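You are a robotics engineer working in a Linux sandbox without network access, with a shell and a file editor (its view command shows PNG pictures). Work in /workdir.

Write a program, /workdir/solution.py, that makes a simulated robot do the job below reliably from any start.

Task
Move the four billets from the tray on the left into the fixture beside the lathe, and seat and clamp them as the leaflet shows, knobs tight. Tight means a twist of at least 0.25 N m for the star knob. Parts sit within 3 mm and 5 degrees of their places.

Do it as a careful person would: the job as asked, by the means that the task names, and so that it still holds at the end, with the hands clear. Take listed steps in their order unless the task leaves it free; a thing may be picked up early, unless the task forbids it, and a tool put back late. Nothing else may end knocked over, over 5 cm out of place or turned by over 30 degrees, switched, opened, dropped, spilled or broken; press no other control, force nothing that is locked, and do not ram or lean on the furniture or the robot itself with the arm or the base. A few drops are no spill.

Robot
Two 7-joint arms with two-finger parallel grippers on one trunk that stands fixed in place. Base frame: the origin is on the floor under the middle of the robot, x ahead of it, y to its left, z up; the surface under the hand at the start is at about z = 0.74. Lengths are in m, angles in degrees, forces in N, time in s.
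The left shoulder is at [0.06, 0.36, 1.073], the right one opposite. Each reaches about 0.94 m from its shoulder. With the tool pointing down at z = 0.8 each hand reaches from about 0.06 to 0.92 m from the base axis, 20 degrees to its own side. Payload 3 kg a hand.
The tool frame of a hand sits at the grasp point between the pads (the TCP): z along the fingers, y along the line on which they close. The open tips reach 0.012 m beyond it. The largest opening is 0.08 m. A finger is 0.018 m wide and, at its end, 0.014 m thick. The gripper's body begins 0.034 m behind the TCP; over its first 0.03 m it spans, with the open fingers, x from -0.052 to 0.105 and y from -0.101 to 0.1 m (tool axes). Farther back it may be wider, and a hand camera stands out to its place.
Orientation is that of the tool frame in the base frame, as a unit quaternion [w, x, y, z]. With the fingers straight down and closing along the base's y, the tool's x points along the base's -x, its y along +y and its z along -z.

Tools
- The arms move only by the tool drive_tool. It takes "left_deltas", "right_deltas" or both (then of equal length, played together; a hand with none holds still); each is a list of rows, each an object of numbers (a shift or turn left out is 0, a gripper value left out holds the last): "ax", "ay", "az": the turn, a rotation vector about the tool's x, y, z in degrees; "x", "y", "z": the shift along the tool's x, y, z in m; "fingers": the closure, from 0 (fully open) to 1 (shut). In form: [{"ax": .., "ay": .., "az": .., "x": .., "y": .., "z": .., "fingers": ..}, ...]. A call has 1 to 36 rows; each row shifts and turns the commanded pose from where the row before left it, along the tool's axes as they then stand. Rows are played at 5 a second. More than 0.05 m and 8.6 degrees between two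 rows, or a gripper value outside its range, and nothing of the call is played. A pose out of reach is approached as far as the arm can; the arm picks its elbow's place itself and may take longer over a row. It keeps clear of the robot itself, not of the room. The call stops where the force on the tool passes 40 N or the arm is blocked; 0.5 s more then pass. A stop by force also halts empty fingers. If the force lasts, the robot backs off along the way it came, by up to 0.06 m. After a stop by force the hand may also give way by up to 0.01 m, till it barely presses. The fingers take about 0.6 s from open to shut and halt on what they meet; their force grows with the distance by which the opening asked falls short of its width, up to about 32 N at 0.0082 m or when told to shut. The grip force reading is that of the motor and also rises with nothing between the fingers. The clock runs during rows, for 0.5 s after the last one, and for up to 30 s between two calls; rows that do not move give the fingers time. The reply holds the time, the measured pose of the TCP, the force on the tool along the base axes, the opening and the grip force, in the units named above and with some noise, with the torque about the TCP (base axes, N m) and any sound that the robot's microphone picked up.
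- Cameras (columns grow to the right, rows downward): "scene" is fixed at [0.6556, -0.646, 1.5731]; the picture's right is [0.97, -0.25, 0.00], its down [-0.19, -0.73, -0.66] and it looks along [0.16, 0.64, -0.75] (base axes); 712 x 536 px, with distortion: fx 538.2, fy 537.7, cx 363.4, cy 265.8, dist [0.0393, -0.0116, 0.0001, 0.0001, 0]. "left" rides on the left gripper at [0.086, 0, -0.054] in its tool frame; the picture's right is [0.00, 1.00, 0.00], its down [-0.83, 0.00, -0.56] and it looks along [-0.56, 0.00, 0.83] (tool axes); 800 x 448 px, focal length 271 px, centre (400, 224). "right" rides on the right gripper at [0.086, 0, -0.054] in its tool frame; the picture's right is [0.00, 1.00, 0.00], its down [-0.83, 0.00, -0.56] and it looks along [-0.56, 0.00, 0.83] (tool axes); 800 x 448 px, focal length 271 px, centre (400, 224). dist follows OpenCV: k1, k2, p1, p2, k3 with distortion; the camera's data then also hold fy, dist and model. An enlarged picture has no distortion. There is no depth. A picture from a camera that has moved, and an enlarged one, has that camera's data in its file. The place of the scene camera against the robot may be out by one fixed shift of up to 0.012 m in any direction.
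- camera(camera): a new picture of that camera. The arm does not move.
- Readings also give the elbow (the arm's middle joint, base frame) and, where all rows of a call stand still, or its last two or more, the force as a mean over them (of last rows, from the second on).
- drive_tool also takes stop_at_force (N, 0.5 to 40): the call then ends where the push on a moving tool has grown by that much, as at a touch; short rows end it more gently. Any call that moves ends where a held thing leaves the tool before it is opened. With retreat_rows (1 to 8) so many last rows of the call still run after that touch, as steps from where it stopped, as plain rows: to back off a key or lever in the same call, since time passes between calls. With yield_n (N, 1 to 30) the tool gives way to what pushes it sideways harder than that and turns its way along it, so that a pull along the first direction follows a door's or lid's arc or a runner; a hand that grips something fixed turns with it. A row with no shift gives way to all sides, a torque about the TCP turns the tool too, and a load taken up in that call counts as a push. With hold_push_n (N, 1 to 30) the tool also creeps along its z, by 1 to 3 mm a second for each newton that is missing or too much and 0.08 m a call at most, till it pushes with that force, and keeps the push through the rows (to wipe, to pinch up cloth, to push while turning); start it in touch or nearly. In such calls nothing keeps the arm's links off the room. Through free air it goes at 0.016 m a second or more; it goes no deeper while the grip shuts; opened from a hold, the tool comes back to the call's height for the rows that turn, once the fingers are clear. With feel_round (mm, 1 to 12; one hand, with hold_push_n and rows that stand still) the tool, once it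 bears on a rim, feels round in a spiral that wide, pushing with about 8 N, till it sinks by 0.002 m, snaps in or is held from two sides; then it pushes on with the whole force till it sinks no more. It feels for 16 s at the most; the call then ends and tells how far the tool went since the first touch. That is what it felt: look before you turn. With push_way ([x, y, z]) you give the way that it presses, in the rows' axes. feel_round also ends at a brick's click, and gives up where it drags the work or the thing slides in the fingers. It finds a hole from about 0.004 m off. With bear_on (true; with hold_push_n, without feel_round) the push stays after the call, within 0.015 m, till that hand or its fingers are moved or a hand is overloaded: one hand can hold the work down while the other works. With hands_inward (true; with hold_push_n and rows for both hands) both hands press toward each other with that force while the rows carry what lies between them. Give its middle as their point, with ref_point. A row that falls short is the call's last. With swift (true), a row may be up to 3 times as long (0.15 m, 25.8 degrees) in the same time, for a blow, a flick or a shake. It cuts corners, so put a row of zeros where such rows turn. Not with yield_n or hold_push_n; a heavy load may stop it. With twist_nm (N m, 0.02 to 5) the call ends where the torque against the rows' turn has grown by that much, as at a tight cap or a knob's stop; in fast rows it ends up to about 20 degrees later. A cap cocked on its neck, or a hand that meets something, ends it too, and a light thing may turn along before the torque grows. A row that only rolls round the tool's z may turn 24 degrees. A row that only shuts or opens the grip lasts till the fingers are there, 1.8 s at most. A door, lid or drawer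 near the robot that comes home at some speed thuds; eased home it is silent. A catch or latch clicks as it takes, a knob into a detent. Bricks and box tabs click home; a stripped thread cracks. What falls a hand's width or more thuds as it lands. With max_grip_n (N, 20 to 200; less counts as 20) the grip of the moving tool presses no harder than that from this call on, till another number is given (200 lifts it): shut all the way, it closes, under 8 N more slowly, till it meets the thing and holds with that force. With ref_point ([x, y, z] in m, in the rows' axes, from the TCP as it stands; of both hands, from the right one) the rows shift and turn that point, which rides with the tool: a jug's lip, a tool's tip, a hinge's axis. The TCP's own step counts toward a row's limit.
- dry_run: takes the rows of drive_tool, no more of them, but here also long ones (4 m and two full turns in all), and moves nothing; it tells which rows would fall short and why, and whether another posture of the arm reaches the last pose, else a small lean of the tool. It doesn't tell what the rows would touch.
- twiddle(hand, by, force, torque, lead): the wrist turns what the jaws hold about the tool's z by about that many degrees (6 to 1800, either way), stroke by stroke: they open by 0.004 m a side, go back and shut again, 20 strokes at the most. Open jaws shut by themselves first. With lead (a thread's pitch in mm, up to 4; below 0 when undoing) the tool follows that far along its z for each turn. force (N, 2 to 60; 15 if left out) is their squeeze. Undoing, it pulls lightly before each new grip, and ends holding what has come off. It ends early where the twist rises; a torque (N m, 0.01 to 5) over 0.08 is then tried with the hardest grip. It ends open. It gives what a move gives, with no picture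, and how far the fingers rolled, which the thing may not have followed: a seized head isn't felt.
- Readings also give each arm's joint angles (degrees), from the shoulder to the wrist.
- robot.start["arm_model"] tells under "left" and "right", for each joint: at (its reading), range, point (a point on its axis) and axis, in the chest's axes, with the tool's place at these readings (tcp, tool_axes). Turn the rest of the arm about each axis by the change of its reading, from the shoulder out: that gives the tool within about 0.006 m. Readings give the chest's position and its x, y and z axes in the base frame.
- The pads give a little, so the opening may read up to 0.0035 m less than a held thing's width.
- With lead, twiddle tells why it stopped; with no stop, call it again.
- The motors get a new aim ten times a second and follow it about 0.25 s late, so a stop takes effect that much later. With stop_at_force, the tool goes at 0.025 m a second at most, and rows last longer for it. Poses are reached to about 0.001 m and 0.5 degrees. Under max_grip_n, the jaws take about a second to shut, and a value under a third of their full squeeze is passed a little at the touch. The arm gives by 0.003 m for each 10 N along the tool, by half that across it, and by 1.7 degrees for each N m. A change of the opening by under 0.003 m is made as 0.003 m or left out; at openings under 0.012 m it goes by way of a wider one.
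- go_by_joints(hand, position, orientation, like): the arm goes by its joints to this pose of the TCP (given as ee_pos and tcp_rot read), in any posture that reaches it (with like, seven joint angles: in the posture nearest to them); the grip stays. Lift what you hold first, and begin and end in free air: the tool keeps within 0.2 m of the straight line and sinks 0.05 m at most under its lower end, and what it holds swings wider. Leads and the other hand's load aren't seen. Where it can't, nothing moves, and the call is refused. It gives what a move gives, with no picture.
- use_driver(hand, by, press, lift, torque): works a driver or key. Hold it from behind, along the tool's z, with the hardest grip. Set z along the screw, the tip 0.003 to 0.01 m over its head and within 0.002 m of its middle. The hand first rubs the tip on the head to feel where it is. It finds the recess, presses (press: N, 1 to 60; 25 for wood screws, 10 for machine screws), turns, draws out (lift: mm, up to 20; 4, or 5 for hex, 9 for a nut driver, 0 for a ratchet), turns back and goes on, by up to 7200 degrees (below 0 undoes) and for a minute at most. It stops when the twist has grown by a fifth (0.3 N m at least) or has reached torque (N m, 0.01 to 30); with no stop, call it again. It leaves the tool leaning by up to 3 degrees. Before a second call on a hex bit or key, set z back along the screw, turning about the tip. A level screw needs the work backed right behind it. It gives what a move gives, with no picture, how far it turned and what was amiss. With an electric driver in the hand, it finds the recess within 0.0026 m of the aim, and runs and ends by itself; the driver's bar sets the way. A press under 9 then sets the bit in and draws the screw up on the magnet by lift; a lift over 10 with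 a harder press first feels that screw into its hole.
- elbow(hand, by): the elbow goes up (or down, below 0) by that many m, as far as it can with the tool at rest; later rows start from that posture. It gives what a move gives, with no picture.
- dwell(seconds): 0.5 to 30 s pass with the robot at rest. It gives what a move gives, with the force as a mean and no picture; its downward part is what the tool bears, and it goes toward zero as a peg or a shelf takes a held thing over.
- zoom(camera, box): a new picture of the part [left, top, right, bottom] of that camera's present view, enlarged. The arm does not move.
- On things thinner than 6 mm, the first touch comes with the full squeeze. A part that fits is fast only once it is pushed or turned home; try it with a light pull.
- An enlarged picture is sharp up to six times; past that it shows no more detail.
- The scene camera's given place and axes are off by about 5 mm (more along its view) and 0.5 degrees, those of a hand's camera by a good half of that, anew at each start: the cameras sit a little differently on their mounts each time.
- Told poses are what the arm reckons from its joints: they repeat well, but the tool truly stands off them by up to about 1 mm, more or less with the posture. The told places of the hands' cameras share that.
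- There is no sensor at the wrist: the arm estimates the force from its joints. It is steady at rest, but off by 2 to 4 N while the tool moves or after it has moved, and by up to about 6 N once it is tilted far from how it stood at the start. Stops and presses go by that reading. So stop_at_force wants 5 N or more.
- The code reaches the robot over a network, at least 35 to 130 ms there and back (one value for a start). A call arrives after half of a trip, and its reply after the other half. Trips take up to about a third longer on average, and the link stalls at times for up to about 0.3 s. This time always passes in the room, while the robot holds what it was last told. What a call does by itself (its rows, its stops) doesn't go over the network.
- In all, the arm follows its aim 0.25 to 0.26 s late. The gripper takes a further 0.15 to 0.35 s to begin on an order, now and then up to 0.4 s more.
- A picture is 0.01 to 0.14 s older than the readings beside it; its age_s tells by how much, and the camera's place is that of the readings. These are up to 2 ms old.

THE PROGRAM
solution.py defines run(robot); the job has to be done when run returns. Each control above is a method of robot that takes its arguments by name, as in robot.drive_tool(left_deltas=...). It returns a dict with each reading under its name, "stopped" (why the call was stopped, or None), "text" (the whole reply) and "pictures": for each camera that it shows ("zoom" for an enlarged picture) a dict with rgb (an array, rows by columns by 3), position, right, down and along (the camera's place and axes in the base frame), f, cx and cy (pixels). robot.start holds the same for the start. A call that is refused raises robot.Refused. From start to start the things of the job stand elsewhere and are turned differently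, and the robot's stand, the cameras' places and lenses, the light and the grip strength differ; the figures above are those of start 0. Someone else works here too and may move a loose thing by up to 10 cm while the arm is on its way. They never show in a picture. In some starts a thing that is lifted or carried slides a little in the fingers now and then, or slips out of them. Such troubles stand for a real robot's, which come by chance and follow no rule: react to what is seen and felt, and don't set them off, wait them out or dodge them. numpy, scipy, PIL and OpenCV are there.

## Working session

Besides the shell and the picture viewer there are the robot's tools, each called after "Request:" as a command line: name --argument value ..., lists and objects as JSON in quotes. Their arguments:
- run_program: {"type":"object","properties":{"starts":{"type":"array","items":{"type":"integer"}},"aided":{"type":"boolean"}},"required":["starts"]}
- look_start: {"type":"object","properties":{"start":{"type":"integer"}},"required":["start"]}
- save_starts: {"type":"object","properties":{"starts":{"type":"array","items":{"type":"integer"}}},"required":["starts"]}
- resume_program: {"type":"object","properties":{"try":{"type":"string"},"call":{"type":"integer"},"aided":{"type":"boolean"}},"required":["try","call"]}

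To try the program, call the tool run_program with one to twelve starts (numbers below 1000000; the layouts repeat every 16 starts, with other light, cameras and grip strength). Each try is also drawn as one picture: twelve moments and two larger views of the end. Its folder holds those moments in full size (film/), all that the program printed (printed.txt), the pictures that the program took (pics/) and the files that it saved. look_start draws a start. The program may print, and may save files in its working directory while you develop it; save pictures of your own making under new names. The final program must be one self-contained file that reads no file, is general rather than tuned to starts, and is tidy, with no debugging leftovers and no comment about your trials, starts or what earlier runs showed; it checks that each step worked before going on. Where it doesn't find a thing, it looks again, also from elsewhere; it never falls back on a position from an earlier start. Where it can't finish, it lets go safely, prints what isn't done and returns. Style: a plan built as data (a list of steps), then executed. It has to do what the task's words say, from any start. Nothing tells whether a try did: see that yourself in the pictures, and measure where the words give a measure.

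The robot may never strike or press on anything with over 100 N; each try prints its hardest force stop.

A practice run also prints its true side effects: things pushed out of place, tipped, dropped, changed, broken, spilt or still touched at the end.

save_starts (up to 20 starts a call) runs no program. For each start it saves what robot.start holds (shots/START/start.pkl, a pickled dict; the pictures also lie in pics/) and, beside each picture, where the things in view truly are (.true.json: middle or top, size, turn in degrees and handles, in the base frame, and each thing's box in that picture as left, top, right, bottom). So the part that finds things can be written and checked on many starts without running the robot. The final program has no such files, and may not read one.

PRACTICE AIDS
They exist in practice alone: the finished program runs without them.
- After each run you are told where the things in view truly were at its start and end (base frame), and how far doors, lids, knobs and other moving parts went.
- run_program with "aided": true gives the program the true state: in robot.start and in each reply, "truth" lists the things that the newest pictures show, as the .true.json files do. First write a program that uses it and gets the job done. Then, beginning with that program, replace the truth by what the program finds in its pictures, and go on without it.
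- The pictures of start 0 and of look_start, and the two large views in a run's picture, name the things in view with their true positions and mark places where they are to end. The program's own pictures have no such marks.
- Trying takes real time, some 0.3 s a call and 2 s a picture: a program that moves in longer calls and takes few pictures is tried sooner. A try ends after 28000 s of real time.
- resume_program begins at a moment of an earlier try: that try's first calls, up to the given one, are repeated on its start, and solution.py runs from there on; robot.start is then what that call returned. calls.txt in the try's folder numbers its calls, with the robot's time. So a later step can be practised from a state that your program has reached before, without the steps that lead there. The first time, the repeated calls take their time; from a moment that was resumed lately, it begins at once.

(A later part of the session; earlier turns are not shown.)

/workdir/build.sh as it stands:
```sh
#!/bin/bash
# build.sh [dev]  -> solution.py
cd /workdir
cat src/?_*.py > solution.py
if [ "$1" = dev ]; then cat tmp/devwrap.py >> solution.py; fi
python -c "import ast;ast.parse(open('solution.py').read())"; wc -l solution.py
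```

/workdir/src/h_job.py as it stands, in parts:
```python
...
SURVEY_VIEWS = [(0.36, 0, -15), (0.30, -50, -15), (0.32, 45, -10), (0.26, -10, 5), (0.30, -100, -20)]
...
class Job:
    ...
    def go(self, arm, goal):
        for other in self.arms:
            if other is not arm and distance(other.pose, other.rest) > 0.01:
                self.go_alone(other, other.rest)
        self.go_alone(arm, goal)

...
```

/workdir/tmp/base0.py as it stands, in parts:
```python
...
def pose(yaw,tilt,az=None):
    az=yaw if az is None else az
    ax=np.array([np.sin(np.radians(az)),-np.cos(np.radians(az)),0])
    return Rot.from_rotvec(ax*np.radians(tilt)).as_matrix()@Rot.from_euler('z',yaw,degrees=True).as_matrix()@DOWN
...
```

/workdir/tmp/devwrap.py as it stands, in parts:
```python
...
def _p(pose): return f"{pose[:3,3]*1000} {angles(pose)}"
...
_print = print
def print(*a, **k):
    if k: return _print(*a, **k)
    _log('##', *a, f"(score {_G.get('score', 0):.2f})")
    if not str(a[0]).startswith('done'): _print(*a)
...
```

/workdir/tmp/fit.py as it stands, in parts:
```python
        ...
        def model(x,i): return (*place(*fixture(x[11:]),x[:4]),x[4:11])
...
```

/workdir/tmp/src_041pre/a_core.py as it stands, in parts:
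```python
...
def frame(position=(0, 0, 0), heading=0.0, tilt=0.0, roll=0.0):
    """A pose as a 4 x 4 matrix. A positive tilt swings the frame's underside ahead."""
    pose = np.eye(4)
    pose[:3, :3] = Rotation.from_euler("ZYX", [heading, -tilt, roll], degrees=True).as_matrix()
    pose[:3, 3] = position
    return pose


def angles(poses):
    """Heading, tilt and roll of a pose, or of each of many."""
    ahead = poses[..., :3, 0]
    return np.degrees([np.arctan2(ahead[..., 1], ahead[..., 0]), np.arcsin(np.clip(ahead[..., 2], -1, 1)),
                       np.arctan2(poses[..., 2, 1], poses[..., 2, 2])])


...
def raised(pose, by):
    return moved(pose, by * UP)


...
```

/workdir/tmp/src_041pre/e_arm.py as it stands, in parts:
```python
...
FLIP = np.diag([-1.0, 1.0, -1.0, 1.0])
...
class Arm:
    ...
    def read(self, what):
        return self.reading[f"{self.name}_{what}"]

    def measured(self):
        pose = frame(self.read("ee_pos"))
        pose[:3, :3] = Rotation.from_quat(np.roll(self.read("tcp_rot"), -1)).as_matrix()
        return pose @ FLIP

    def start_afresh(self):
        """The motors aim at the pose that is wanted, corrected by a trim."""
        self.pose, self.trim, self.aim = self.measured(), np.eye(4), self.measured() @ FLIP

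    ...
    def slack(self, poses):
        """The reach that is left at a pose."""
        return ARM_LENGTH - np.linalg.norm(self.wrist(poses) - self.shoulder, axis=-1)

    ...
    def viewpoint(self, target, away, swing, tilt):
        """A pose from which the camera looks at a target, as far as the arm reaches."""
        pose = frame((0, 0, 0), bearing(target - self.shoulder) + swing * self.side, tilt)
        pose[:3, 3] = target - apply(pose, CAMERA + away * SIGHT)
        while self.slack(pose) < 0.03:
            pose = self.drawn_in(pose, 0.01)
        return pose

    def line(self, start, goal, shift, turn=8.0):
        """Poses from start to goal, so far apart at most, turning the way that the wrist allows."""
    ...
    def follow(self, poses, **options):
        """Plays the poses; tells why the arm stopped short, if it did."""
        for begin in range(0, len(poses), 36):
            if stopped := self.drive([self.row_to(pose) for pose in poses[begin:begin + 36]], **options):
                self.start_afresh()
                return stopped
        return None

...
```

Request:
run_program --starts '[0,1,2,3,4,5,8,9,11,13]' --aided true

```text
start 0: the program ran to its end; ended at 2430 s after 865 calls; force stops 0; side effects: none; picture: runs/042_start0/film.png
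truly, at the start (base frame, m): black seat bush middle [0.667, 0.09, 0.754], turned -76.0 degrees; long aluminium billet middle [0.754, 0.39, 0.781], turned -77.0 degrees; black seat bush middle [0.815, 0.157, 0.754], turned -118.0 degrees; long aluminium billet middle [0.858, 0.326, 0.781], turned -77.0 degrees; strap clamp middle [0.82, -0.298, 0.759], turned -77.0 degrees; bronze seat bush middle [0.721, 0.197, 0.754], turned -86.0 degrees; short brass billet middle [0.774, 0.306, 0.775], turned -77.0 degrees; bronze seat bush middle [0.917, 0.168, 0.754], turned -96.0 degrees; short brass billet middle [0.838, 0.41, 0.775], turned -77.0 degrees; strap clamp middle [0.836, -0.367, 0.759], turned -77.0 degrees; star knob middle [0.63, -0.232, 0.753], turned -57.0 degrees; star knob middle [0.765, -0.219, 0.753], turned -89.0 degrees; blue billet tray middle [0.806, 0.358, 0.75], turned -77.0 degrees; strap rest middle [0.828, -0.333, 0.748], turned -77.0 degrees
truly, at the end (base frame, m): black seat bush middle [0.828, 0.0, 0.766], turned -20.0 degrees; long aluminium billet middle [0.828, 0.0, 0.789], turned -76.0 degrees; black seat bush middle [0.732, 0.0, 0.766], turned -149.0 degrees; long aluminium billet middle [0.732, 0.0, 0.789], turned -107.0 degrees; strap clamp middle [0.78, -0.1, 0.817], turned -90.0 degrees; bronze seat bush middle [0.828, -0.1, 0.766], turned -172.0 degrees; short brass billet middle [0.732, -0.1, 0.782], turned -121.0 degrees; bronze seat bush middle [0.732, -0.1, 0.766], turned -98.0 degrees; short brass billet middle [0.828, -0.1, 0.782], turned 133.0 degrees; strap clamp middle [0.78, -0.001, 0.83], turned -90.0 degrees; star knob middle [0.597, -0.131, 0.753], turned 150.0 degrees; star knob middle [0.709, -0.184, 0.753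], turned -146.0 degrees; blue billet tray middle [0.806, 0.358, 0.75], turned -77.0 degrees
seat the far right bronze seat bush: the bronze seat bush is not where it should be
seat the right strap clamp: the right arm dropped it on purpose
seat the right strap clamp: the strap clamp does not sit in the jaws as it should
seat the left star knob: the right arm dropped it on purpose
seat the left star knob: the right arm dropped it on purpose
seat the left star knob: no star knob is to be seen
seat the left star knob: no star knob is to be seen
seat the left star knob: no star knob is to be seen
seat the left star knob: no star knob is to be seen
seat the left star knob: no star knob is to be seen
seat the left star knob: no star knob is to be seen
seat the left star knob: no star knob is to be seen
seat the left star knob: no star knob is to be seen
seat the left star knob: no star knob is to be seen
seat the left star knob: no star knob is to be seen
Stopping: could not seat the left star knob
Not done: seat the left star knob; seat the right star knob
calls 865 pics 270 sim 2430s real 4595s cpu 1033s mem 276

start 1: the program ran to its end; ended at 2334 s after 789 calls; force stops 0; side effects: none; picture: runs/042_start1/film.png
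truly, at the start (base frame, m): black seat bush middle [0.636, 0.155, 0.754], turned -96.0 degrees; long aluminium billet middle [0.709, 0.404, 0.781], turned -119.0 degrees; black seat bush middle [0.839, 0.167, 0.754], turned -92.0 degrees; long aluminium billet middle [0.743, 0.287, 0.781], turned -119.0 degrees; strap clamp middle [0.811, -0.262, 0.759], turned -69.0 degrees; bronze seat bush middle [0.71, 0.139, 0.754], turned -89.0 degrees; short brass billet middle [0.667, 0.329, 0.775], turned -119.0 degrees; bronze seat bush middle [0.891, 0.096, 0.754], turned -96.0 degrees; short brass billet middle [0.784, 0.363, 0.775], turned -119.0 degrees; strap clamp middle [0.836, -0.327, 0.759], turned -69.0 degrees; star knob middle [0.676, -0.253, 0.753], turned -80.0 degrees; star knob middle [0.696, -0.41, 0.753], turned -54.0 degrees; strap rest middle [0.823, -0.295, 0.748], turned -69.0 degrees
truly, at the end (base frame, m): black seat bush middle [0.828, 0.0, 0.766], turned -123.0 degrees; long aluminium billet middle [0.828, 0.0, 0.789], turned -119.0 degrees; black seat bush middle [0.732, 0.0, 0.766], turned -137.0 degrees; long aluminium billet middle [0.732, 0.0, 0.789], turned -88.0 degrees; strap clamp middle [0.78, -0.1, 0.817], turned -90.0 degrees; bronze seat bush middle [0.828, -0.1, 0.766], turned -149.0 degrees; short brass billet middle [0.828, -0.1, 0.782], turned 136.0 degrees; bronze seat bush middle [0.732, -0.1, 0.766], turned -67.0 degrees; short brass billet middle [0.732, -0.1, 0.782], turned -163.0 degrees; strap clamp middle [0.78, -0.001, 0.83], turned -90.0 degrees; star knob middle [0.631, 0.008, 0.753], turned -145.0 degrees; star knob middle [0.719, -0.039, 0.783], turned -9.0 degrees; blue billet tray middle [0.726, 0.346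, 0.75], turned -119.0 degrees
seat the left star knob: the right arm dropped it on purpose
seat the left star knob: the right arm dropped it on purpose
seat the left star knob: the right arm dropped it on purpose
seat the left star knob: the star knob is not where it should be
seat the left star knob: the star knob is not where it should be
seat the left star knob: the star knob is not where it should be
seat the left star knob: the star knob is not where it should be
seat the left star knob: the star knob is not where it should be
seat the left star knob: the star knob is not where it should be
seat the left star knob: the star knob is not where it should be
seat the left star knob: the star knob is not where it should be
seat the left star knob: the star knob is not where it should be
Stopping: could not seat the left star knob
Not done: seat the left star knob; seat the right star knob
calls 789 pics 225 sim 2334s real 4201s cpu 821s mem 276

start 2: the program ran to its end; ended at 2979 s after 1207 calls; force stops 0; side effects: none; picture: runs/042_start2/film.png
truly, at the start (base frame, m): black seat bush middle [0.631, 0.186, 0.754], turned -88.0 degrees; long aluminium billet middle [0.709, 0.418, 0.781], turned -122.0 degrees; black seat bush middle [0.827, 0.157, 0.754], turned -82.0 degrees; long aluminium billet middle [0.737, 0.299, 0.781], turned -122.0 degrees; strap clamp middle [0.788, -0.269, 0.759], turned -100.0 degrees; bronze seat bush middle [0.709, 0.181, 0.754], turned -102.0 degrees; short brass billet middle [0.663, 0.344, 0.775], turned -122.0 degrees; bronze seat bush middle [0.918, 0.181, 0.754], turned -109.0 degrees; short brass billet middle [0.782, 0.372, 0.775], turned -122.0 degrees; strap clamp middle [0.777,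 -0.338, 0.759], turned -100.0 degrees; star knob middle [0.666, -0.263, 0.753], turned -81.0 degrees; star knob middle [0.619, -0.363, 0.753], turned -76.0 degrees; strap rest middle [0.783, -0.304, 0.748], turned -100.0 degrees; blue billet tray middle [0.723, 0.358, 0.75], turned -122.0 degrees
truly, at the end (base frame, m): black seat bush middle [0.828, 0.0, 0.766], turned -118.0 degrees; long aluminium billet middle [0.732, 0.0, 0.789], turned 140.0 degrees; black seat bush middle [0.732, 0.0, 0.766], turned 112.0 degrees; long aluminium billet middle [0.828, 0.0, 0.789], turned -107.0 degrees; strap clamp middle [0.781, -0.1, 0.817], turned -90.0 degrees; bronze seat bush middle [0.828, -0.1, 0.766], turned 152.0 degrees; short brass billet middle [0.732, -0.099, 0.782], turned 162.0 degrees; bronze seat bush middle [0.732, -0.099, 0.766], turned -123.0 degrees; short brass billet middle [0.828, -0.1, 0.782], turned 167.0 degrees; strap clamp middle [0.78, 0.0, 0.83], turned 90.0 degrees; star knob middle [0.613, -0.021, 0.753], turned -90.0 degrees; star knob middle [0.78, 0.0, 0.861], turned -74.0 degrees; blue billet tray middle [0.723, 0.358, 0.75], turned -122.0 degrees; strap rest middle [0.783, -0.304, 0.748], turned -100.0 degrees
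seat the far right bronze seat bush: the bronze seat bush is not where it should be
seat the far left long aluminium billet: the left arm dropped it on purpose
seat the far left long aluminium billet: the left arm dropped it on purpose
seat the far left long aluminium billet: the left arm stopped in row 6 (left hand): the held thing left the tool; the commanded pose is now the measured one
seat the far left long aluminium billet: the left arm stopped in row 9 (left hand): the held thing left the tool; the commanded pose is now the measured one
seat the near left long aluminium billet: the left arm dropped it on purpose
seat the near right short brass billet: the left arm stopped in row 11 (left hand): the held thing left the tool; the commanded pose is now the measured one
seat the left star knob: the right arm dropped it on purpose
seat the left star knob: the right arm dropped it on purpose
seat the right star knob: no star knob is to be seen
seat the right star knob: no star knob is to be seen
seat the right star knob: no star knob is to be seen
seat the right star knob: no star knob is to be seen
seat the right star knob: no star knob is to be seen
seat the right star knob: no star knob is to be seen
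seat the right star knob: no star knob is to be seen
seat the right star knob: no star knob is to be seen
seat the right star knob: no star knob is to be seen
seat the right star knob: no star knob is to be seen
seat the right star knob: no star knob is to be seen
seat the right star knob: no star knob is to be seen
Stopping: could not seat the right star knob
Not done: seat the right star knob
calls 1207 pics 312 sim 2979s real 4605s cpu 842s mem 276

start 3: the program ran to its end; ended at 2308 s after 793 calls; force stops 0; side effects: none; picture: runs/042_start3/film.png
truly, at the start (base frame, m): black seat bush middle [0.63, 0.158, 0.754], turned -83.0 degrees; long aluminium billet middle [0.717, 0.347, 0.781], turned -53.0 degrees; black seat bush middle [0.804, 0.125, 0.754], turned -105.0 degrees; long aluminium billet middle [0.837, 0.33, 0.781], turned -53.0 degrees; strap clamp middle [0.784, -0.31, 0.759], turned -82.0 degrees; bronze seat bush middle [0.605, 0.03, 0.754], turned -116.0 degrees; short brass billet middle [0.769, 0.278, 0.775], turned -53.0 degrees; bronze seat bush middle [0.891, 0.117, 0.754], turned -116.0 degrees; short brass billet middle [0.786, 0.399, 0.775], turned -53.0 degrees; strap clamp middle [0.793, -0.379, 0.759], turned -82.0 degrees; star knob middle [0.616, -0.195, 0.753], turned -95.0 degrees; star knob middle [0.705, -0.248, 0.753], turned -67.0 degrees; blue billet tray middle [0.777, 0.339, 0.75], turned -53.0 degrees; strap rest middle [0.789, -0.345, 0.748], turned -82.0 degrees
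truly, at the end (base frame, m): black seat bush middle [0.828, 0.0, 0.766], turned -25.0 degrees; long aluminium billet middle [0.828, 0.0, 0.789], turned -52.0 degrees; black seat bush middle [0.732, 0.0, 0.766], turned -76.0 degrees; long aluminium billet middle [0.732, 0.0, 0.789], turned -23.0 degrees; strap clamp middle [0.78, -0.101, 0.817], turned -90.0 degrees; bronze seat bush middle [0.828, -0.1, 0.766], turned 140.0 degrees; short brass billet middle [0.732, -0.1, 0.782], turned -39.0 degrees; bronze seat bush middle [0.732, -0.1, 0.766], turned -122.0 degrees; short brass billet middle [0.827, -0.1, 0.782], turned 143.0 degrees; strap clamp middle [0.78, 0.0, 0.83], turned -90.0 degrees; star knob middle [0.64, -0.246, 0.753], turned 96.0 degrees; star knob middle [0.637, -0.056, 0.753], turned -171.0 degrees; blue billet tray middle [0.777, 0.339, 0.75], turned -53.0 degrees; strap rest middle [0.789, -0.345, 0.748], turned -82.0 degrees
seat the near right bronze seat bush: the bronze seat bush is not where it should be
seat the right strap clamp: the right arm dropped it on purpose
seat the left star knob: the right arm dropped it on purpose
seat the left star knob: the right arm dropped it on purpose
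seat the left star knob: the right arm dropped it on purpose
seat the left star knob: no star knob is to be seen
seat the left star knob: no star knob is to be seen
seat the left star knob: no star knob is to be seen
seat the left star knob: no star knob is to be seen
seat the left star knob: no star knob is to be seen
seat the left star knob: no star knob is to be seen
seat the left star knob: no star knob is to be seen
seat the left star knob: no star knob is to be seen
seat the left star knob: no star knob is to be seen
Stopping: could not seat the left star knob
Not done: seat the left star knob; seat the right star knob
calls 793 pics 231 sim 2308s real 4472s cpu 958s mem 275

start 4: the program ran to its end; ended at 1813 s after 416 calls; force stops 0; side effects: fx billet long1 on the floor; picture: runs/042_start4/film.png
truly, at the start (base frame, m): black seat bush middle [0.604, 0.143, 0.754], turned -71.0 degrees; long aluminium billet middle [0.711, 0.399, 0.781], turned -126.0 degrees; black seat bush middle [0.74, 0.15, 0.754], turned -65.0 degrees; long aluminium billet middle [0.729, 0.279, 0.781], turned -126.0 degrees; strap clamp middle [0.854, -0.326, 0.759], turned -127.0 degrees; bronze seat bush middle [0.619, 0.043, 0.754], turned -96.0 degrees; short brass billet middle [0.66, 0.33, 0.775], turned -126.0 degrees; bronze seat bush middle [0.915, 0.172, 0.754], turned -126.0 degrees; short brass billet middle [0.78, 0.348, 0.775], turned -126.0 degrees; strap clamp middle [0.813, -0.382, 0.759], turned -127.0 degrees; star knob middle [0.658, -0.213, 0.753], turned -53.0 degrees; star knob middle [0.621, -0.347, 0.753], turned -97.0 degrees; strap rest middle [0.834, -0.354, 0.748], turned -127.0 degrees; blue billet tray middle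 [0.72, 0.339, 0.75], turned -126.0 degrees
truly, at the end (base frame, m): black seat bush middle [0.828, 0.0, 0.766], turned -158.0 degrees; long aluminium billet middle [0.728, 0.273, 0.762], turned 52.0 degrees; black seat bush middle [0.732, 0.0, 0.766], turned -95.0 degrees; strap clamp middle [0.854, -0.326, 0.759], turned -127.0 degrees; bronze seat bush middle [0.828, -0.1, 0.766], turned 159.0 degrees; short brass billet middle [0.66, 0.33, 0.775], turned -126.0 degrees; bronze seat bush middle [0.732, -0.1, 0.766], turned -141.0 degrees; short brass billet middle [0.78, 0.348, 0.775], turned -126.0 degrees; strap clamp middle [0.813, -0.382, 0.759], turned -127.0 degrees; star knob middle [0.658, -0.213, 0.753], turned -53.0 degrees; star knob middle [0.621, -0.347, 0.753], turned -97.0 degrees; blue billet tray middle [0.72, 0.339, 0.75], turned -126.0 degrees
seat the far left long aluminium billet: the left arm dropped it on purpose
seat the far left long aluminium billet: the long aluminium billet is not where it should be
seat the far left long aluminium billet: the right arm stopped in row 22 (right hand): the held thing left the tool; the commanded pose is now the measured one
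seat the far left long aluminium billet: the long aluminium billet is not where it should be
seat the far left long aluminium billet: the long aluminium billet is not where it should be
seat the far left long aluminium billet: the long aluminium billet is not where it should be
seat the far left long aluminium billet: the left arm fell short
seat the far left long aluminium billet: the long aluminium billet is not where it should be
seat the far left long aluminium billet: the long aluminium billet is not where it should be
seat the far left long aluminium billet: the left arm fell short
seat the far left long aluminium billet: the long aluminium billet is not where it should be
Stopping: could not seat the far left long aluminium billet
Not done: seat the far left long aluminium billet; seat the near left long aluminium billet; seat the far right short brass billet; seat the near right short brass billet; seat the left strap clamp; seat the right strap clamp; seat the left star knob; seat the right star knob
calls 416 pics 126 sim 1813s real 4463s cpu 1288s mem 274

start 5: the program ran to its end; ended at 2284 s after 811 calls; force stops 0; side effects: none; picture: runs/042_start5/film.png
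truly, at the start (base frame, m): black seat bush middle [0.596, 0.122, 0.754], turned -85.0 degrees; long aluminium billet middle [0.737, 0.374, 0.781], turned -114.0 degrees; black seat bush middle [0.804, 0.144, 0.754], turned -83.0 degrees; long aluminium billet middle [0.781, 0.26, 0.781], turned -114.0 degrees; strap clamp middle [0.804, -0.24, 0.759], turned -63.0 degrees; bronze seat bush middle [0.709, 0.123, 0.754], turned -108.0 degrees; short brass billet middle [0.702, 0.295, 0.775], turned -114.0 degrees; bronze seat bush middle [0.896, 0.148, 0.754], turned -96.0 degrees; short brass billet middle [0.816, 0.339, 0.775], turned -114.0 degrees; strap clamp middle [0.835, -0.302, 0.759], turned -63.0 degrees; star knob middle [0.648, -0.223, 0.753], turned -112.0 degrees; star knob middle [0.787, -0.412, 0.753], turned -117.0 degrees; blue billet tray middle [0.759, 0.317, 0.75], turned -114.0 degrees
truly, at the end (base frame, m): black seat bush middle [0.828, 0.0, 0.766], turned -86.0 degrees; long aluminium billet middle [0.828, 0.0, 0.789], turned -114.0 degrees; black seat bush middle [0.732, 0.0, 0.766], turned -112.0 degrees; long aluminium billet middle [0.732, 0.0, 0.789], turned -84.0 degrees; strap clamp middle [0.78, -0.101, 0.817], turned -90.0 degrees; bronze seat bush middle [0.828, -0.1, 0.766], turned -152.0 degrees; short brass billet middle [0.827, -0.1, 0.782], turned 143.0 degrees; bronze seat bush middle [0.732, -0.1, 0.766], turned -82.0 degrees; short brass billet middle [0.732, -0.1, 0.782], turned -159.0 degrees; strap clamp middle [0.78, -0.001, 0.83], turned -90.0 degrees; star knob middle [0.608, -0.134, 0.753], turned -81.0 degrees; star knob middle [0.764, -0.217, 0.762], turned -133.0 degrees; blue billet tray middle [0.759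, 0.317, 0.75], turned -114.0 degrees
seat the left star knob: the right arm dropped it on purpose
seat the left star knob: the right arm dropped it on purpose
seat the left star knob: no star knob is to be seen
seat the left star knob: the star knob is not where it should be
seat the left star knob: no star knob is to be seen
seat the left star knob: the star knob is not where it should be
seat the left star knob: the star knob is not where it should be
seat the left star knob: the star knob is not where it should be
seat the left star knob: no star knob is to be seen
seat the left star knob: no star knob is to be seen
seat the left star knob: the star knob is not where it should be
seat the left star knob: the star knob is not where it should be
Stopping: could not seat the left star knob
Not done: seat the left star knob; seat the right star knob
calls 811 pics 263 sim 2284s real 4382s cpu 936s mem 275

start 8: the program ran to its end; ended at 1687 s after 596 calls; force stops 0; side effects: none; picture: runs/042_start8/film.png
truly, at the start (base frame, m): black seat bush middle [0.713, 0.168, 0.754], turned -92.0 degrees; long aluminium billet middle [0.649, 0.388, 0.781], turned -66.0 degrees; black seat bush middle [0.789, 0.125, 0.754], turned -101.0 degrees; long aluminium billet middle [0.762, 0.343, 0.781], turned -66.0 degrees; strap clamp middle [0.873, -0.259, 0.759], turned -119.0 degrees; bronze seat bush middle [0.629, 0.067, 0.754], turned -113.0 degrees; short brass billet middle [0.683, 0.309, 0.775], turned -66.0 degrees; bronze seat bush middle [0.892, 0.195, 0.754], turned -55.0 degrees; short brass billet middle [0.727, 0.422, 0.775], turned -66.0 degrees; strap clamp middle [0.84, -0.32, 0.759], turned -119.0 degrees; star knob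 middle [0.62, -0.179, 0.753], turned -64.0 degrees; star knob middle [0.68, -0.375, 0.753], turned -113.0 degrees; blue billet tray middle [0.705, 0.365, 0.75], turned -66.0 degrees; strap rest middle [0.856, -0.289, 0.748], turned -119.0 degrees
truly, at the end (base frame, m): black seat bush middle [0.732, -0.001, 0.766], turned -62.0 degrees; long aluminium billet middle [0.828, 0.0, 0.789], turned -67.0 degrees; black seat bush middle [0.828, 0.0, 0.766], turned -41.0 degrees; long aluminium billet middle [0.732, -0.001, 0.789], turned -36.0 degrees; strap clamp middle [0.78, -0.1, 0.817], turned -90.0 degrees; bronze seat bush middle [0.828, -0.1, 0.766], turned 145.0 degrees; short brass billet middle [0.732, -0.1, 0.782], turned -51.0 degrees; bronze seat bush middle [0.732, -0.1, 0.766], turned -40.0 degrees; short brass billet middle [0.828, -0.1, 0.782], turned 173.0 degrees; strap clamp middle [0.78, 0.0, 0.83], turned -90.0 degrees; star knob middle [0.738, -0.052, 0.783], turned 28.0 degrees; star knob middle [0.82, -0.055, 0.788], turned -102.0 degrees; blue billet tray middle [0.705, 0.365, 0.75], turned -66.0 degrees
seat the far left black seat bush: the left arm dropped it on purpose
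seat the left star knob: the right arm dropped it on purpose
seat the left star knob: the right arm dropped it on purpose
seat the left star knob: no star knob is to be seen
seat the left star knob: no star knob is to be seen
seat the left star knob: no star knob is to be seen
seat the left star knob: no star knob is to be seen
seat the left star knob: no star knob is to be seen
seat the left star knob: no star knob is to be seen
seat the left star knob: no star knob is to be seen
seat the left star knob: no star knob is to be seen
seat the left star knob: no star knob is to be seen
seat the left star knob: no star knob is to be seen
Stopping: could not seat the left star knob
Not done: seat the left star knob; seat the right star knob
calls 596 pics 151 sim 1687s real 3216s cpu 580s mem 277

start 9: the program ran to its end; ended at 1109 s after 416 calls; force stops 0; side effects: none; picture: runs/042_start9/film.png
truly, at the start (base frame, m): black seat bush middle [0.627, 0.124, 0.754], turned -103.0 degrees; long aluminium billet middle [0.72, 0.38, 0.781], turned -98.0 degrees; black seat bush middle [0.803, 0.158, 0.754], turned -91.0 degrees; long aluminium billet middle [0.793, 0.283, 0.781], turned -98.0 degrees; strap clamp middle [0.812, -0.282, 0.759], turned -89.0 degrees; bronze seat bush middle [0.716, 0.145, 0.754], turned -58.0 degrees; short brass billet middle [0.708, 0.295, 0.775], turned -98.0 degrees; bronze seat bush middle [0.885, 0.141, 0.754], turned -113.0 degrees; short brass billet middle [0.805, 0.368, 0.775], turned -98.0 degrees; strap clamp middle [0.814, -0.352, 0.759], turned -89.0 degrees; star knob middle [0.625, -0.135, 0.753], turned -108.0 degrees; star knob middle [0.653, -0.243, 0.753], turned -62.0 degrees;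 blue billet tray middle [0.757, 0.331, 0.75], turned -98.0 degrees; strap rest middle [0.813, -0.317, 0.748], turned -89.0 degrees
truly, at the end (base frame, m): black seat bush middle [0.828, 0.0, 0.766], turned -46.0 degrees; long aluminium billet middle [0.828, 0.0, 0.789], turned -97.0 degrees; black seat bush middle [0.732, -0.001, 0.766], turned -121.0 degrees; long aluminium billet middle [0.732, -0.001, 0.789], turned -68.0 degrees; strap clamp middle [0.811, -0.283, 0.759], turned -57.0 degrees; bronze seat bush middle [0.828, -0.1, 0.766], turned -103.0 degrees; short brass billet middle [0.828, -0.1, 0.782], turned 156.0 degrees; bronze seat bush middle [0.732, -0.1, 0.766], turned -98.0 degrees; short brass billet middle [0.732, -0.1, 0.782], turned -143.0 degrees; strap clamp middle [0.642, 0.191, 0.804], turned -91.0 degrees; star knob middle [0.625, -0.135, 0.753], turned -108.0 degrees; star knob middle [0.65, -0.264, 0.753], turned -97.0 degrees; blue billet tray middle [0.757, 0.331, 0.75], turned -98.0 degrees
seat the far left black seat bush: the black seat bush is not where it should be
seat the left strap clamp: the right arm dropped it on purpose
seat the left strap clamp: the right arm stopped in row 5 (right hand): the held thing left the tool; the commanded pose is now the measured one
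seat the left strap clamp: the hand met something on its way to the strap clamp
seat the left strap clamp: the left arm has no free way
seat the left strap clamp: the left arm has no free way
seat the left strap clamp: the left arm has no free way
seat the left strap clamp: the left arm has no free way
seat the left strap clamp: the left arm has no free way
seat the left strap clamp: the left arm has no free way
seat the left strap clamp: the left arm has no free way
seat the left strap clamp: the left arm has no free way
Stopping: could not seat the left strap clamp
Not done: seat the left strap clamp; seat the right strap clamp; seat the left star knob; seat the right star knob
calls 416 pics 81 sim 1109s real 2791s cpu 565s mem 276

start 11: the program ran to its end; ended at 3159 s after 1123 calls; force stops 0; side effects: fx knob0 on the floor; picture: runs/042_start11/film.png
truly, at the start (base frame, m): black seat bush middle [0.701, 0.158, 0.754], turned -74.0 degrees; long aluminium billet middle [0.652, 0.383, 0.781], turned -77.0 degrees; black seat bush middle [0.826, 0.129, 0.754], turned -79.0 degrees; long aluminium billet middle [0.756, 0.319, 0.781], turned -77.0 degrees; strap clamp middle [0.813, -0.331, 0.759], turned -91.0 degrees; bronze seat bush middle [0.601, 0.029, 0.754], turned -87.0 degrees; short brass billet middle [0.672, 0.299, 0.775], turned -77.0 degrees; bronze seat bush middle [0.903, 0.094, 0.754], turned -94.0 degrees; short brass billet middle [0.736, 0.403, 0.775], turned -77.0 degrees; strap clamp middle [0.812, -0.401, 0.759], turned -91.0 degrees; star knob middle [0.608, -0.27, 0.753], turned -78.0 degrees; star knob middle [0.692, -0.405, 0.753], turned -83.0 degrees; blue billet tray middle [0.704, 0.351, 0.75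], turned -77.0 degrees
truly, at the end (base frame, m): black seat bush middle [0.828, 0.0, 0.766], turned -73.0 degrees; long aluminium billet middle [0.732, 0.0, 0.789], turned 79.0 degrees; black seat bush middle [0.732, 0.0, 0.766], turned -85.0 degrees; long aluminium billet middle [0.829, 0.0, 0.789], turned -77.0 degrees; strap clamp middle [0.78, -0.1, 0.817], turned -90.0 degrees; bronze seat bush middle [0.828, -0.1, 0.766], turned 167.0 degrees; short brass billet middle [0.732, -0.101, 0.782], turned -62.0 degrees; bronze seat bush middle [0.732, -0.1, 0.766], turned -55.0 degrees; short brass billet middle [0.828, -0.1, 0.782], turned 118.0 degrees; strap clamp middle [0.781, 0.0, 0.83], turned -89.0 degrees; star knob middle [0.78, 0.0, 0.861], turned -105.0 degrees; blue billet tray middle [0.704, 0.351, 0.75], turned -77.0 degrees
 (left hand): the held thing left the tool; the commanded pose is now the measured one
seat the near right bronze seat bush: the left arm stopped in row 7 (left hand): the held thing left the tool; the commanded pose is now the measured one
seat the far left long aluminium billet: the left arm stopped in row 8 (left hand): the held thing left the tool; the commanded pose is now the measured one
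seat the far left long aluminium billet: the left arm dropped it on purpose
seat the far left long aluminium billet: the left arm stopped in row 8 (left hand): the held thing left the tool; the commanded pose is now the measured one
seat the near left long aluminium billet: the long aluminium billet has slid too far in the jaws
seat the near left long aluminium billet: the long aluminium billet has slid too far in the jaws
seat the near left long aluminium billet: no long aluminium billet is to be seen
seat the near left long aluminium billet: the right arm stopped in row 7 (right hand): the held thing left the tool; the commanded pose is now the measured one
seat the near left long aluminium billet: no long aluminium billet is to be seen
seat the near left long aluminium billet: the long aluminium billet does not go in
seat the left strap clamp: the right arm dropped it on purpose
seat the left strap clamp: the right arm stopped in row 15 (right hand): the held thing left the tool; the commanded pose is now the measured one
seat the right strap clamp: the strap clamp does not sit in the jaws as it should
seat the right strap clamp: the strap clamp does not sit in the jaws as it should
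seat the left star knob: the right arm dropped it on purpose
seat the left star knob: the right arm dropped it on purpose
seat the right star knob: no star knob is to be seen
seat the right star knob: no star knob is to be seen
seat the right star knob: no star knob is to be seen
seat the right star knob: no star knob is to be seen
seat the right star knob: no star knob is to be seen
seat the right star knob: no star knob is to be seen
seat the right star knob: no star knob is to be seen
seat the right star knob: no star knob is to be seen
seat the right star knob: no star knob is to be seen
seat the right star knob: no star knob is to be seen
seat the right star knob: no star knob is to be seen
seat the right star knob: no star knob is to be seen
Stopping: could not seat the right star knob
Not done: seat the right star knob
calls 1123 pics 257 sim 3159s real 4943s cpu 1028s mem 276

start 13: the program ran to its end; ended at 794 s after 404 calls; force stops 0; side effects: fx strap1 is still touched; picture: runs/042_start13/film.png
truly, at the start (base frame, m): black seat bush middle [0.629, 0.168, 0.754], turned -119.0 degrees; long aluminium billet middle [0.671, 0.366, 0.781], turned -77.0 degrees; black seat bush middle [0.803, 0.166, 0.754], turned -103.0 degrees; long aluminium billet middle [0.775, 0.301, 0.781], turned -77.0 degrees; strap clamp middle [0.894, -0.295, 0.759], turned -122.0 degrees; bronze seat bush middle [0.716, 0.135, 0.754], turned -70.0 degrees; short brass billet middle [0.691, 0.282, 0.775], turned -77.0 degrees; bronze seat bush middle [0.912, 0.181, 0.754], turned -115.0 degrees; short brass billet middle [0.755, 0.385, 0.775], turned -77.0 degrees; strap clamp middle [0.857, -0.354, 0.759], turned -122.0 degrees; star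 knob middle [0.599, -0.216, 0.753], turned -66.0 degrees; star knob middle [0.715, -0.411, 0.753], turned -52.0 degrees; blue billet tray middle [0.723, 0.334, 0.75], turned -77.0 degrees
truly, at the end (base frame, m): black seat bush middle [0.828, 0.0, 0.766], turned 150.0 degrees; long aluminium billet middle [0.828, 0.0, 0.789], turned -76.0 degrees; black seat bush middle [0.732, 0.0, 0.766], turned -131.0 degrees; long aluminium billet middle [0.733, 0.0, 0.789], turned -47.0 degrees; strap clamp middle [0.894, -0.295, 0.759], turned -122.0 degrees; bronze seat bush middle [0.828, -0.1, 0.766], turned -115.0 degrees; short brass billet middle [0.732, -0.1, 0.782], turned -62.0 degrees; bronze seat bush middle [0.732, -0.1, 0.766], turned -130.0 degrees; short brass billet middle [0.828, -0.1, 0.782], turned 79.0 degrees; strap clamp middle [0.688, 0.051, 0.848], turned -31.0 degrees; star knob middle [0.599, -0.216, 0.753], turned -66.0 degrees; star knob middle [0.715, -0.411, 0.753], turned -52.0 degrees; blue billet tray middle [0.723, 0.334, 0.75], turned -77.0 degrees; strap rest middle [0.876, -0.324, 0.748], turned -122.0 degrees; billet fixture leaflet middle [1.113, -0.075, 0.873], turned -91.0 degrees
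seat the near left black seat bush: the left arm dropped it on purpose
seat the far right short brass billet: the right arm dropped it on purpose
seat the far right short brass billet: the right arm dropped it on purpose
seat the far right short brass billet: the right arm dropped it on purpose
seat the far right short brass billet: the right arm dropped it on purpose
seat the left strap clamp: the right arm fell short
seat the left strap clamp: the right arm fell short
seat the left strap clamp: the right arm fell short
seat the left strap clamp: the right arm fell short
seat the left strap clamp: the right arm fell short
seat the left strap clamp: the right arm fell short
seat the left strap clamp: the right arm fell short
seat the left strap clamp: the right arm fell short
seat the left strap clamp: the right arm fell short
seat the left strap clamp: the right arm fell short
seat the left strap clamp: the right arm fell short
seat the left strap clamp: the right arm fell short
Stopping: could not seat the left strap clamp
Not done: seat the left strap clamp; seat the right strap clamp; seat the left star knob; seat the right star knob
The hands are not clear yet: the right arm fell short
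The hands are not clear yet: the right arm fell short
The hands are not clear yet: the right arm fell short
calls 404 pics 62 sim 794s real 986s cpu 96s mem 276
```

```bash
cd /workdir; grep -n "strap" runs/042_start13/trace.txt | sed -n 3,8p | cut -c1-200; n=$(grep -n "fell short" runs/042_start13/trace.txt | head -1 | cut -d: -f1); sed -n $((n-8)),$((n+6))p runs/042_start13/trace.txt | cut -c1-220
```

```text
149:[351 718s 885r] MOVE right strap clamp final 0.06 w24 lean 0>0 pick [ 858.4 -353.8  764.7] [-31.9  10.    0. ] sl 28 put [781.2   0.4 836.2] [-0. 10.  0.] sl 31
150:[355 737s 899r]   on True strap clamp 0.89 [ 857.8 -354.   769.8] [-31.8  -0.    0. ] lean 0 err [ 0.8 -0.   2.1] ttilt 0
155:[362 754s 924r] ## seat the left strap clamp: the right arm fell short (score 0.89)
158:[365 757s 929r] ## seat the left strap clamp: the right arm fell short (score 0.89)
161:[368 759s 933r] ## seat the left strap clamp: the right arm fell short (score 0.89)
164:[371 762s 937r] ## seat the left strap clamp: the right arm fell short (score 0.89)
[351 718s 866r]   is_at True [ 0.1 -0.5  0.7] [0. 0. 0.]
[351 718s 866r] ## done: seat the near right short brass billet (score 0.80)
[351 718s 885r] MOVE right strap clamp final 0.06 w24 lean 0>0 pick [ 858.4 -353.8  764.7] [-31.9  10.    0. ] sl 28 put [781.2   0.4 836.2] [-0. 10.  0.] sl 31
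[355 737s 899r]   on True strap clamp 0.89 [ 857.8 -354.   769.8] [-31.8  -0.    0. ] lean 0 err [ 0.8 -0.   2.1] ttilt 0
[358 742s 902r]   feel 10 left [-0.3 -0.1 -0.2] F [1.8 1.3 0.3]
[359 744s 904r]   took True 0.024 27.4
[361 753s 923r]    afresh [-34.6 -17.4  15.3] [-0.1 -0.1  0.4]
[362 754s 924r]    afresh [-34.2 -18.8  14.9] [-0.1  0.  -0.1]
[362 754s 924r] ## seat the left strap clamp: the right arm fell short (score 0.89)
[364 756s 928r]    afresh [  72.8 -110.8  116. ] [-12.9  -0.1 -74.2]
[365 757s 929r]    afresh [  69.4 -105.4  108.9] [-12.6   0.1 -69.6]
[365 757s 929r] ## seat the left strap clamp: the right arm fell short (score 0.89)
[367 758s 932r]    afresh [  65.5 -101.2  108.5] [-11.5  -0.  -65.9]
[368 759s 933r]    afresh [ 62.6 -97.3 104. ] [-11.1  -0.  -63. ]
[368 759s 933r] ## seat the left strap clamp: the right arm fell short (score 0.89)
```

View /workdir/runs/042_start13/film.png

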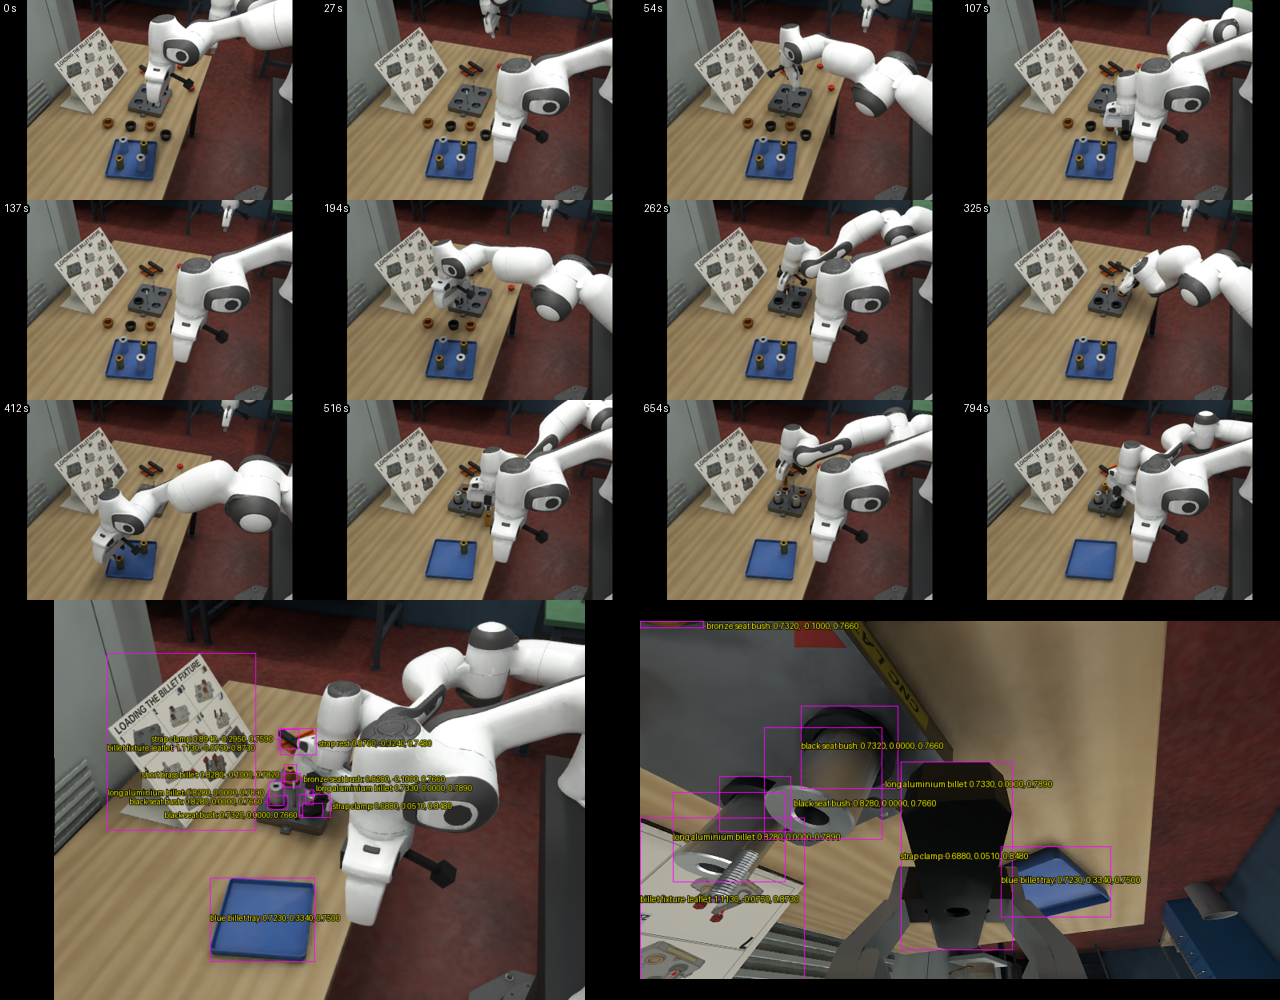

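```bash
cd /workdir; cat tmp/mkres.py; python - <<'E'
import pickle,numpy as np
m=pickle.load(open('runs/042_start13/model.pkl','rb'))['arm_model']['right']
print(m['range'])
E
sed -n 95,150p runs/042_start13/trace.txt | grep "MOVE\|afresh\|##" | cut -c1-200
```

```text
# mkres.py RUN CALL [expfile] -> solution.py that resumes with the job's state as of the last picture before CALL
import sys,pickle,base64,subprocess,zlib,glob
run,call=sys.argv[1],int(sys.argv[2])
f=open(f'/workdir/runs/{run}/looks.pkl','rb'); last={}; things=None; ln=None
while True:
    try: l=pickle.load(f)
    except EOFError: break
    if l['call']<=call: last[l['hand']]=l; ln=l
lay=int(run.split('start')[1].split('_')[0])%16
mf=glob.glob(f'/workdir/runs/{run}/model.pkl')
st=pickle.load(open(mf[0] if mf else f'/workdir/shots/{lay}/start.pkl','rb'))

state=dict(model=st['arm_model'],arms={h:(l['mount'],l['balance'],l['fixture']) for h,l in last.items()},things=ln['things'],chart=pickle.load(open(f'/workdir/runs/{run}/chart.pkl','rb')))
subprocess.run(['/workdir/build.sh','dev'])
s=open('/workdir/solution.py').read()
s+=f'''
import base64 as _b, zlib as _z
_ST=_pk.loads(_z.decompress(_b.b64decode({base64.b64encode(zlib.compress(pickle.dumps(state)))!r})))
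PN={{p.name:p for p in PARTS}}
def _restore(job):
    for a in job.arms: a.mount,a.balance,a.fixture=_ST['arms'][a.name]
    b=job.bench=Bench(job.arms[1].fixture)
    b.things=[Thing(PN[n],p,s) for n,p,s in _ST['things']]
    _,b.seen,b.bare,b.pale=_ST['chart'][:4]; b.chart([])
    n=sum(t.seated for t in b.things); job.done=n+(n>11)
def experiment(job): pass
def _prep(job):
    _restore(job); experiment(job)
Job.prepare=_prep
_run2=run
def run(robot):
    robot.start.setdefault('arm_model',_ST['model'])
    _run2(robot)
class Enough(BaseException): pass
'''
if len(sys.argv)>3: s+=open(sys.argv[3]).read()
open('/workdir/solution.py','w').write(s)
[[-164.0, 164.0], [-99.0, 99.0], [-164.0, 164.0], [6.0, 174.0], [-164.0, 164.0], [-33.0, 179.0], [-209.0, 119.0]]
[240 490s 617r] MOVE right short brass billet final 0.67 w30 lean 0>0 pick [643.3  89.4 793.7] [105.  10.   0.] sl 79 put [829.1 -99.6 805.7] [-0. 10.  0.] sl 24
[250 515s 638r]    afresh [ 0.1 -0.3  0.6] [-0.2  0.3 -0.1]
[250 515s 638r] ## seat the far right short brass billet: the right arm dropped it on purpose (score 0.91)
[259 540s 661r] MOVE right short brass billet final 0.67 w30 lean 0>0 pick [644.   89.4 793.5] [105.  10.   0.] sl 78 put [829.1 -99.6 805.7] [-0. 10.  0.] sl 24
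[269 568s 688r]    afresh [ 0.5  0.4 -0.4] [-0.1  0.4  0.4]
[269 568s 688r] ## seat the far right short brass billet: the right arm dropped it on purpose (score 0.91)
[278 591s 715r] MOVE right short brass billet final 0.67 w30 lean 0>0 pick [ 726.6 -171.1  793.7] [45. 10.  0.] sl 138 put [829.1 -99.6 805.7] [-0. 10.  0.] sl 24
[287 608s 731r]    afresh [-0.  -0.4 -0.1] [ 0.1  0.3 -0.1]
[287 608s 731r] ## seat the far right short brass billet: the right arm dropped it on purpose (score 0.77)
[296 636s 764r] MOVE right short brass billet final 0.67 w30 lean 0>0 pick [ 727.8 -170.4  793.5] [45. 10.  0.] sl 137 put [829.1 -99.6 805.7] [-0. 10.  0.] sl 24
[323 672s 814r] ## done: seat the far right short brass billet (score 0.77)
[323 672s 814r] MOVE left short brass billet final 0.68 w30 lean 0>0 pick [691.5 283.  797.2] [-75.  12.   0.] sl 180 put [732.7 -99.2 805.9] [-60.  12.   0.] sl 25
[351 718s 866r] ## done: seat the near right short brass billet (score 0.80)
[351 718s 885r] MOVE right strap clamp final 0.06 w24 lean 0>0 pick [ 858.4 -353.8  764.7] [-31.9  10.    0. ] sl 28 put [781.2   0.4 836.2] [-0. 10.  0.] sl 31
```

```bash
cd /workdir; cat > tmp/x6.py <<'E'

def experiment(job):
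    arm=job.arms[0]; r=job.robot
    def show(tag): _print(tag,np.array(arm.read('joint angles')),np.array(arm.read('elbow'))*1000,_p(arm.measured()),'slack',round(arm.slack(arm.measured())*1000))
    show('at')
    _print(r.start['text'][:600])
    for by in (0.05,0.1,0.2):
        arm.reading=r.elbow(hand='right',by=by); show(f'elbow{by}'); _print(arm.reading['text'][:200])
    raise SystemExit
E
python tmp/mkres.py 042_start13 361 tmp/x6.py
```

```text
1586 solution.py
```

Request:
resume_program --try "042_start13" --call 361 --aided true

```text
start 13: the program ran to its end; ended at 756 s after 3 calls; force stops 0; side effects: fx strap1 is still touched; picture: runs/043_start13/film.png
truly, at the start (base frame, m): black seat bush middle [0.629, 0.168, 0.754], turned -119.0 degrees; long aluminium billet middle [0.671, 0.366, 0.781], turned -77.0 degrees; black seat bush middle [0.803, 0.166, 0.754], turned -103.0 degrees; long aluminium billet middle [0.775, 0.301, 0.781], turned -77.0 degrees; strap clamp middle [0.894, -0.295, 0.759], turned -122.0 degrees; bronze seat bush middle [0.716, 0.135, 0.754], turned -70.0 degrees; short brass billet middle [0.691, 0.282, 0.775], turned -77.0 degrees; bronze seat bush middle [0.912, 0.181, 0.754], turned -115.0 degrees; short brass billet middle [0.755, 0.385, 0.775], turned -77.0 degrees; strap clamp middle [0.857, -0.354, 0.759], turned -122.0 degrees; star knob middle [0.599, -0.216, 0.753], turned -66.0 degrees; star knob middle [0.715, -0.411, 0.753], turned -52.0 degrees; blue billet tray middle [0.723, 0.334, 0.75], turned -77.0 degrees
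truly, at the end (base frame, m): black seat bush middle [0.828, 0.0, 0.766], turned 150.0 degrees; long aluminium billet middle [0.828, 0.0, 0.789], turned -76.0 degrees; black seat bush middle [0.732, 0.0, 0.766], turned -131.0 degrees; long aluminium billet middle [0.733, 0.0, 0.789], turned -47.0 degrees; strap clamp middle [0.894, -0.295, 0.759], turned -122.0 degrees; bronze seat bush middle [0.828, -0.1, 0.766], turned -115.0 degrees; short brass billet middle [0.732, -0.1, 0.782], turned -62.0 degrees; bronze seat bush middle [0.732, -0.1, 0.766], turned -130.0 degrees; short brass billet middle [0.828, -0.1, 0.782], turned 79.0 degrees; strap clamp middle [0.747, -0.018, 0.88], turned -90.0 degrees; star knob middle [0.599, -0.216, 0.753], turned -66.0 degrees; star knob middle [0.715, -0.411, 0.753], turned -52.0 degrees; strap rest middle [0.876, -0.324, 0.748], turned -122.0 degrees; billet fixture leaflet middle [1.113, -0.075, 0.873], turned -91.0 degrees; blue billet tray middle [0.723, 0.334, 0.75], turned -77.0 degrees
at [163.7 -87.8 -91.4  73.5 -96.   83.8  57.3] [ 386.  -370.1 1083.2] [746.4 -17.3 885.5] [ 0.4 10.1 -0.1] slack 71
time: 752.6
left_ee_pos: [0.4804, 0.4412, 1.0422]
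left_tcp_rot: [-0.002, 0.0, 1.0, 0.001]
left_contact_force: [0.3, -1.8, -0.8]
left_moment: [0.15, 0.08, -0.13]
left_grip_width: 0.0379
left_grasp_force: 0.1
left_joint angles: [-1.2, -18.8, -9.4, 143.0, -3.8, 55.8, -7.9]
left_elbow: [0.035, 0.3729, 1.3979]
right_ee_pos: [0.7464, -0.0173, 0.8855]
right_tcp_rot: [0.088, -0.003, 0.996, -0.001]
right_contact_force: [0.3, 1.2, -4.9]
right_moment: [-0.08, 0.05, -0.1]
right_grip_width: 0.024
right_grasp_force: 27.7
right_joint angles: [163.7, -87.8, -91.4, 73.5, -96.0, 83.8, 57.3]
right_elbow: [0.386,
elbow0.05 [163.8 -87.8 -91.5  73.3 -96.   83.8  57.7] [ 386.1 -368.9 1082.9] [746.9 -17.7 885.1] [-0.1 10.  -0.1] slack 71
time: 753.6
left_ee_pos: [0.4803, 0.4413, 1.0423]
left_tcp_rot: [-0.002, 0.0, 1.0, 0.001]
left_contact_force: [0.3, -1.8, -0.8]
left_moment: [0.15, 0.07, -0.14]
left_grip_width: 0.0379
left_grasp_forc
elbow0.1 [163.8 -87.8 -91.5  73.3 -96.   83.8  57.7] [ 386.1 -368.9 1082.9] [746.9 -17.8 885.1] [-0.1 10.  -0.1] slack 71
time: 754.5
left_ee_pos: [0.4803, 0.4413, 1.0422]
left_tcp_rot: [-0.002, 0.0, 1.0, 0.001]
left_contact_force: [0.3, -1.8, -0.7]
left_moment: [0.15, 0.08, -0.13]
left_grip_width: 0.0379
left_grasp_forc
elbow0.2 [163.8 -87.8 -91.5  73.3 -96.   83.8  57.7] [ 386.1 -368.9 1082.9] [746.9 -17.8 885.1] [-0.1 10.  -0.1] slack 71
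time: 755.4
left_ee_pos: [0.4803, 0.4414, 1.0423]
left_tcp_rot: [-0.002, 0.0, 1.0, 0.001]
left_contact_force: [0.2, -1.8, -0.8]
left_moment: [0.16, 0.08, -0.14]
left_grip_width: 0.0379
left_grasp_forc
calls 3 pics 0 sim 755s real 419s cpu 1s mem 102
```

```bash
cd /workdir; cat > tmp/x6.py <<'E'

def experiment(job):
    arm=job.arms[0]; r=job.robot
    def show(tag): _print(tag,np.array(arm.read('joint angles')).round(),(np.array(arm.read('elbow'))*1000).round(),(arm.measured()[:3,3]*1000).round(),angles(arm.measured()).round(),round(arm.reading['time']))
    arm.follow(arm.line(arm.pose,raised(arm.pose,.12),.02)); show('up')
    def byj(pose,like):
        q=np.roll(Rotation.from_matrix((pose@FLIP)[:3,:3]).as_quat(),1)
        try: arm.reading=r.go_by_joints(hand='right',position=pose[:3,3].tolist(),orientation=q.tolist(),like=like); arm.start_afresh(); _print(arm.reading['stopped'],arm.reading['text'][-200:])
        except r.Refused as e: _print('refused',e)
    byj(arm.rest,[0,0,0,120,0,60,0]); show('rest')
    rng=np.random.default_rng(0)
    for k in range(14):
        spot=np.array([rng.uniform(.6,.8),rng.uniform(-.3,.1),.77]); v=SURVEY_VIEWS[k%5]
        job.go(arm,arm.viewpoint(spot,*v)); show(f'v{k%5}')
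        job.go(arm,frame((.65,.09,.95),105,10)); show('  pick')
        job.go(arm,arm.rest); show('  rest')
    raise SystemExit
E
python tmp/mkres.py 042_start13 361 tmp/x6.py
```

```text
1586 solution.py
```

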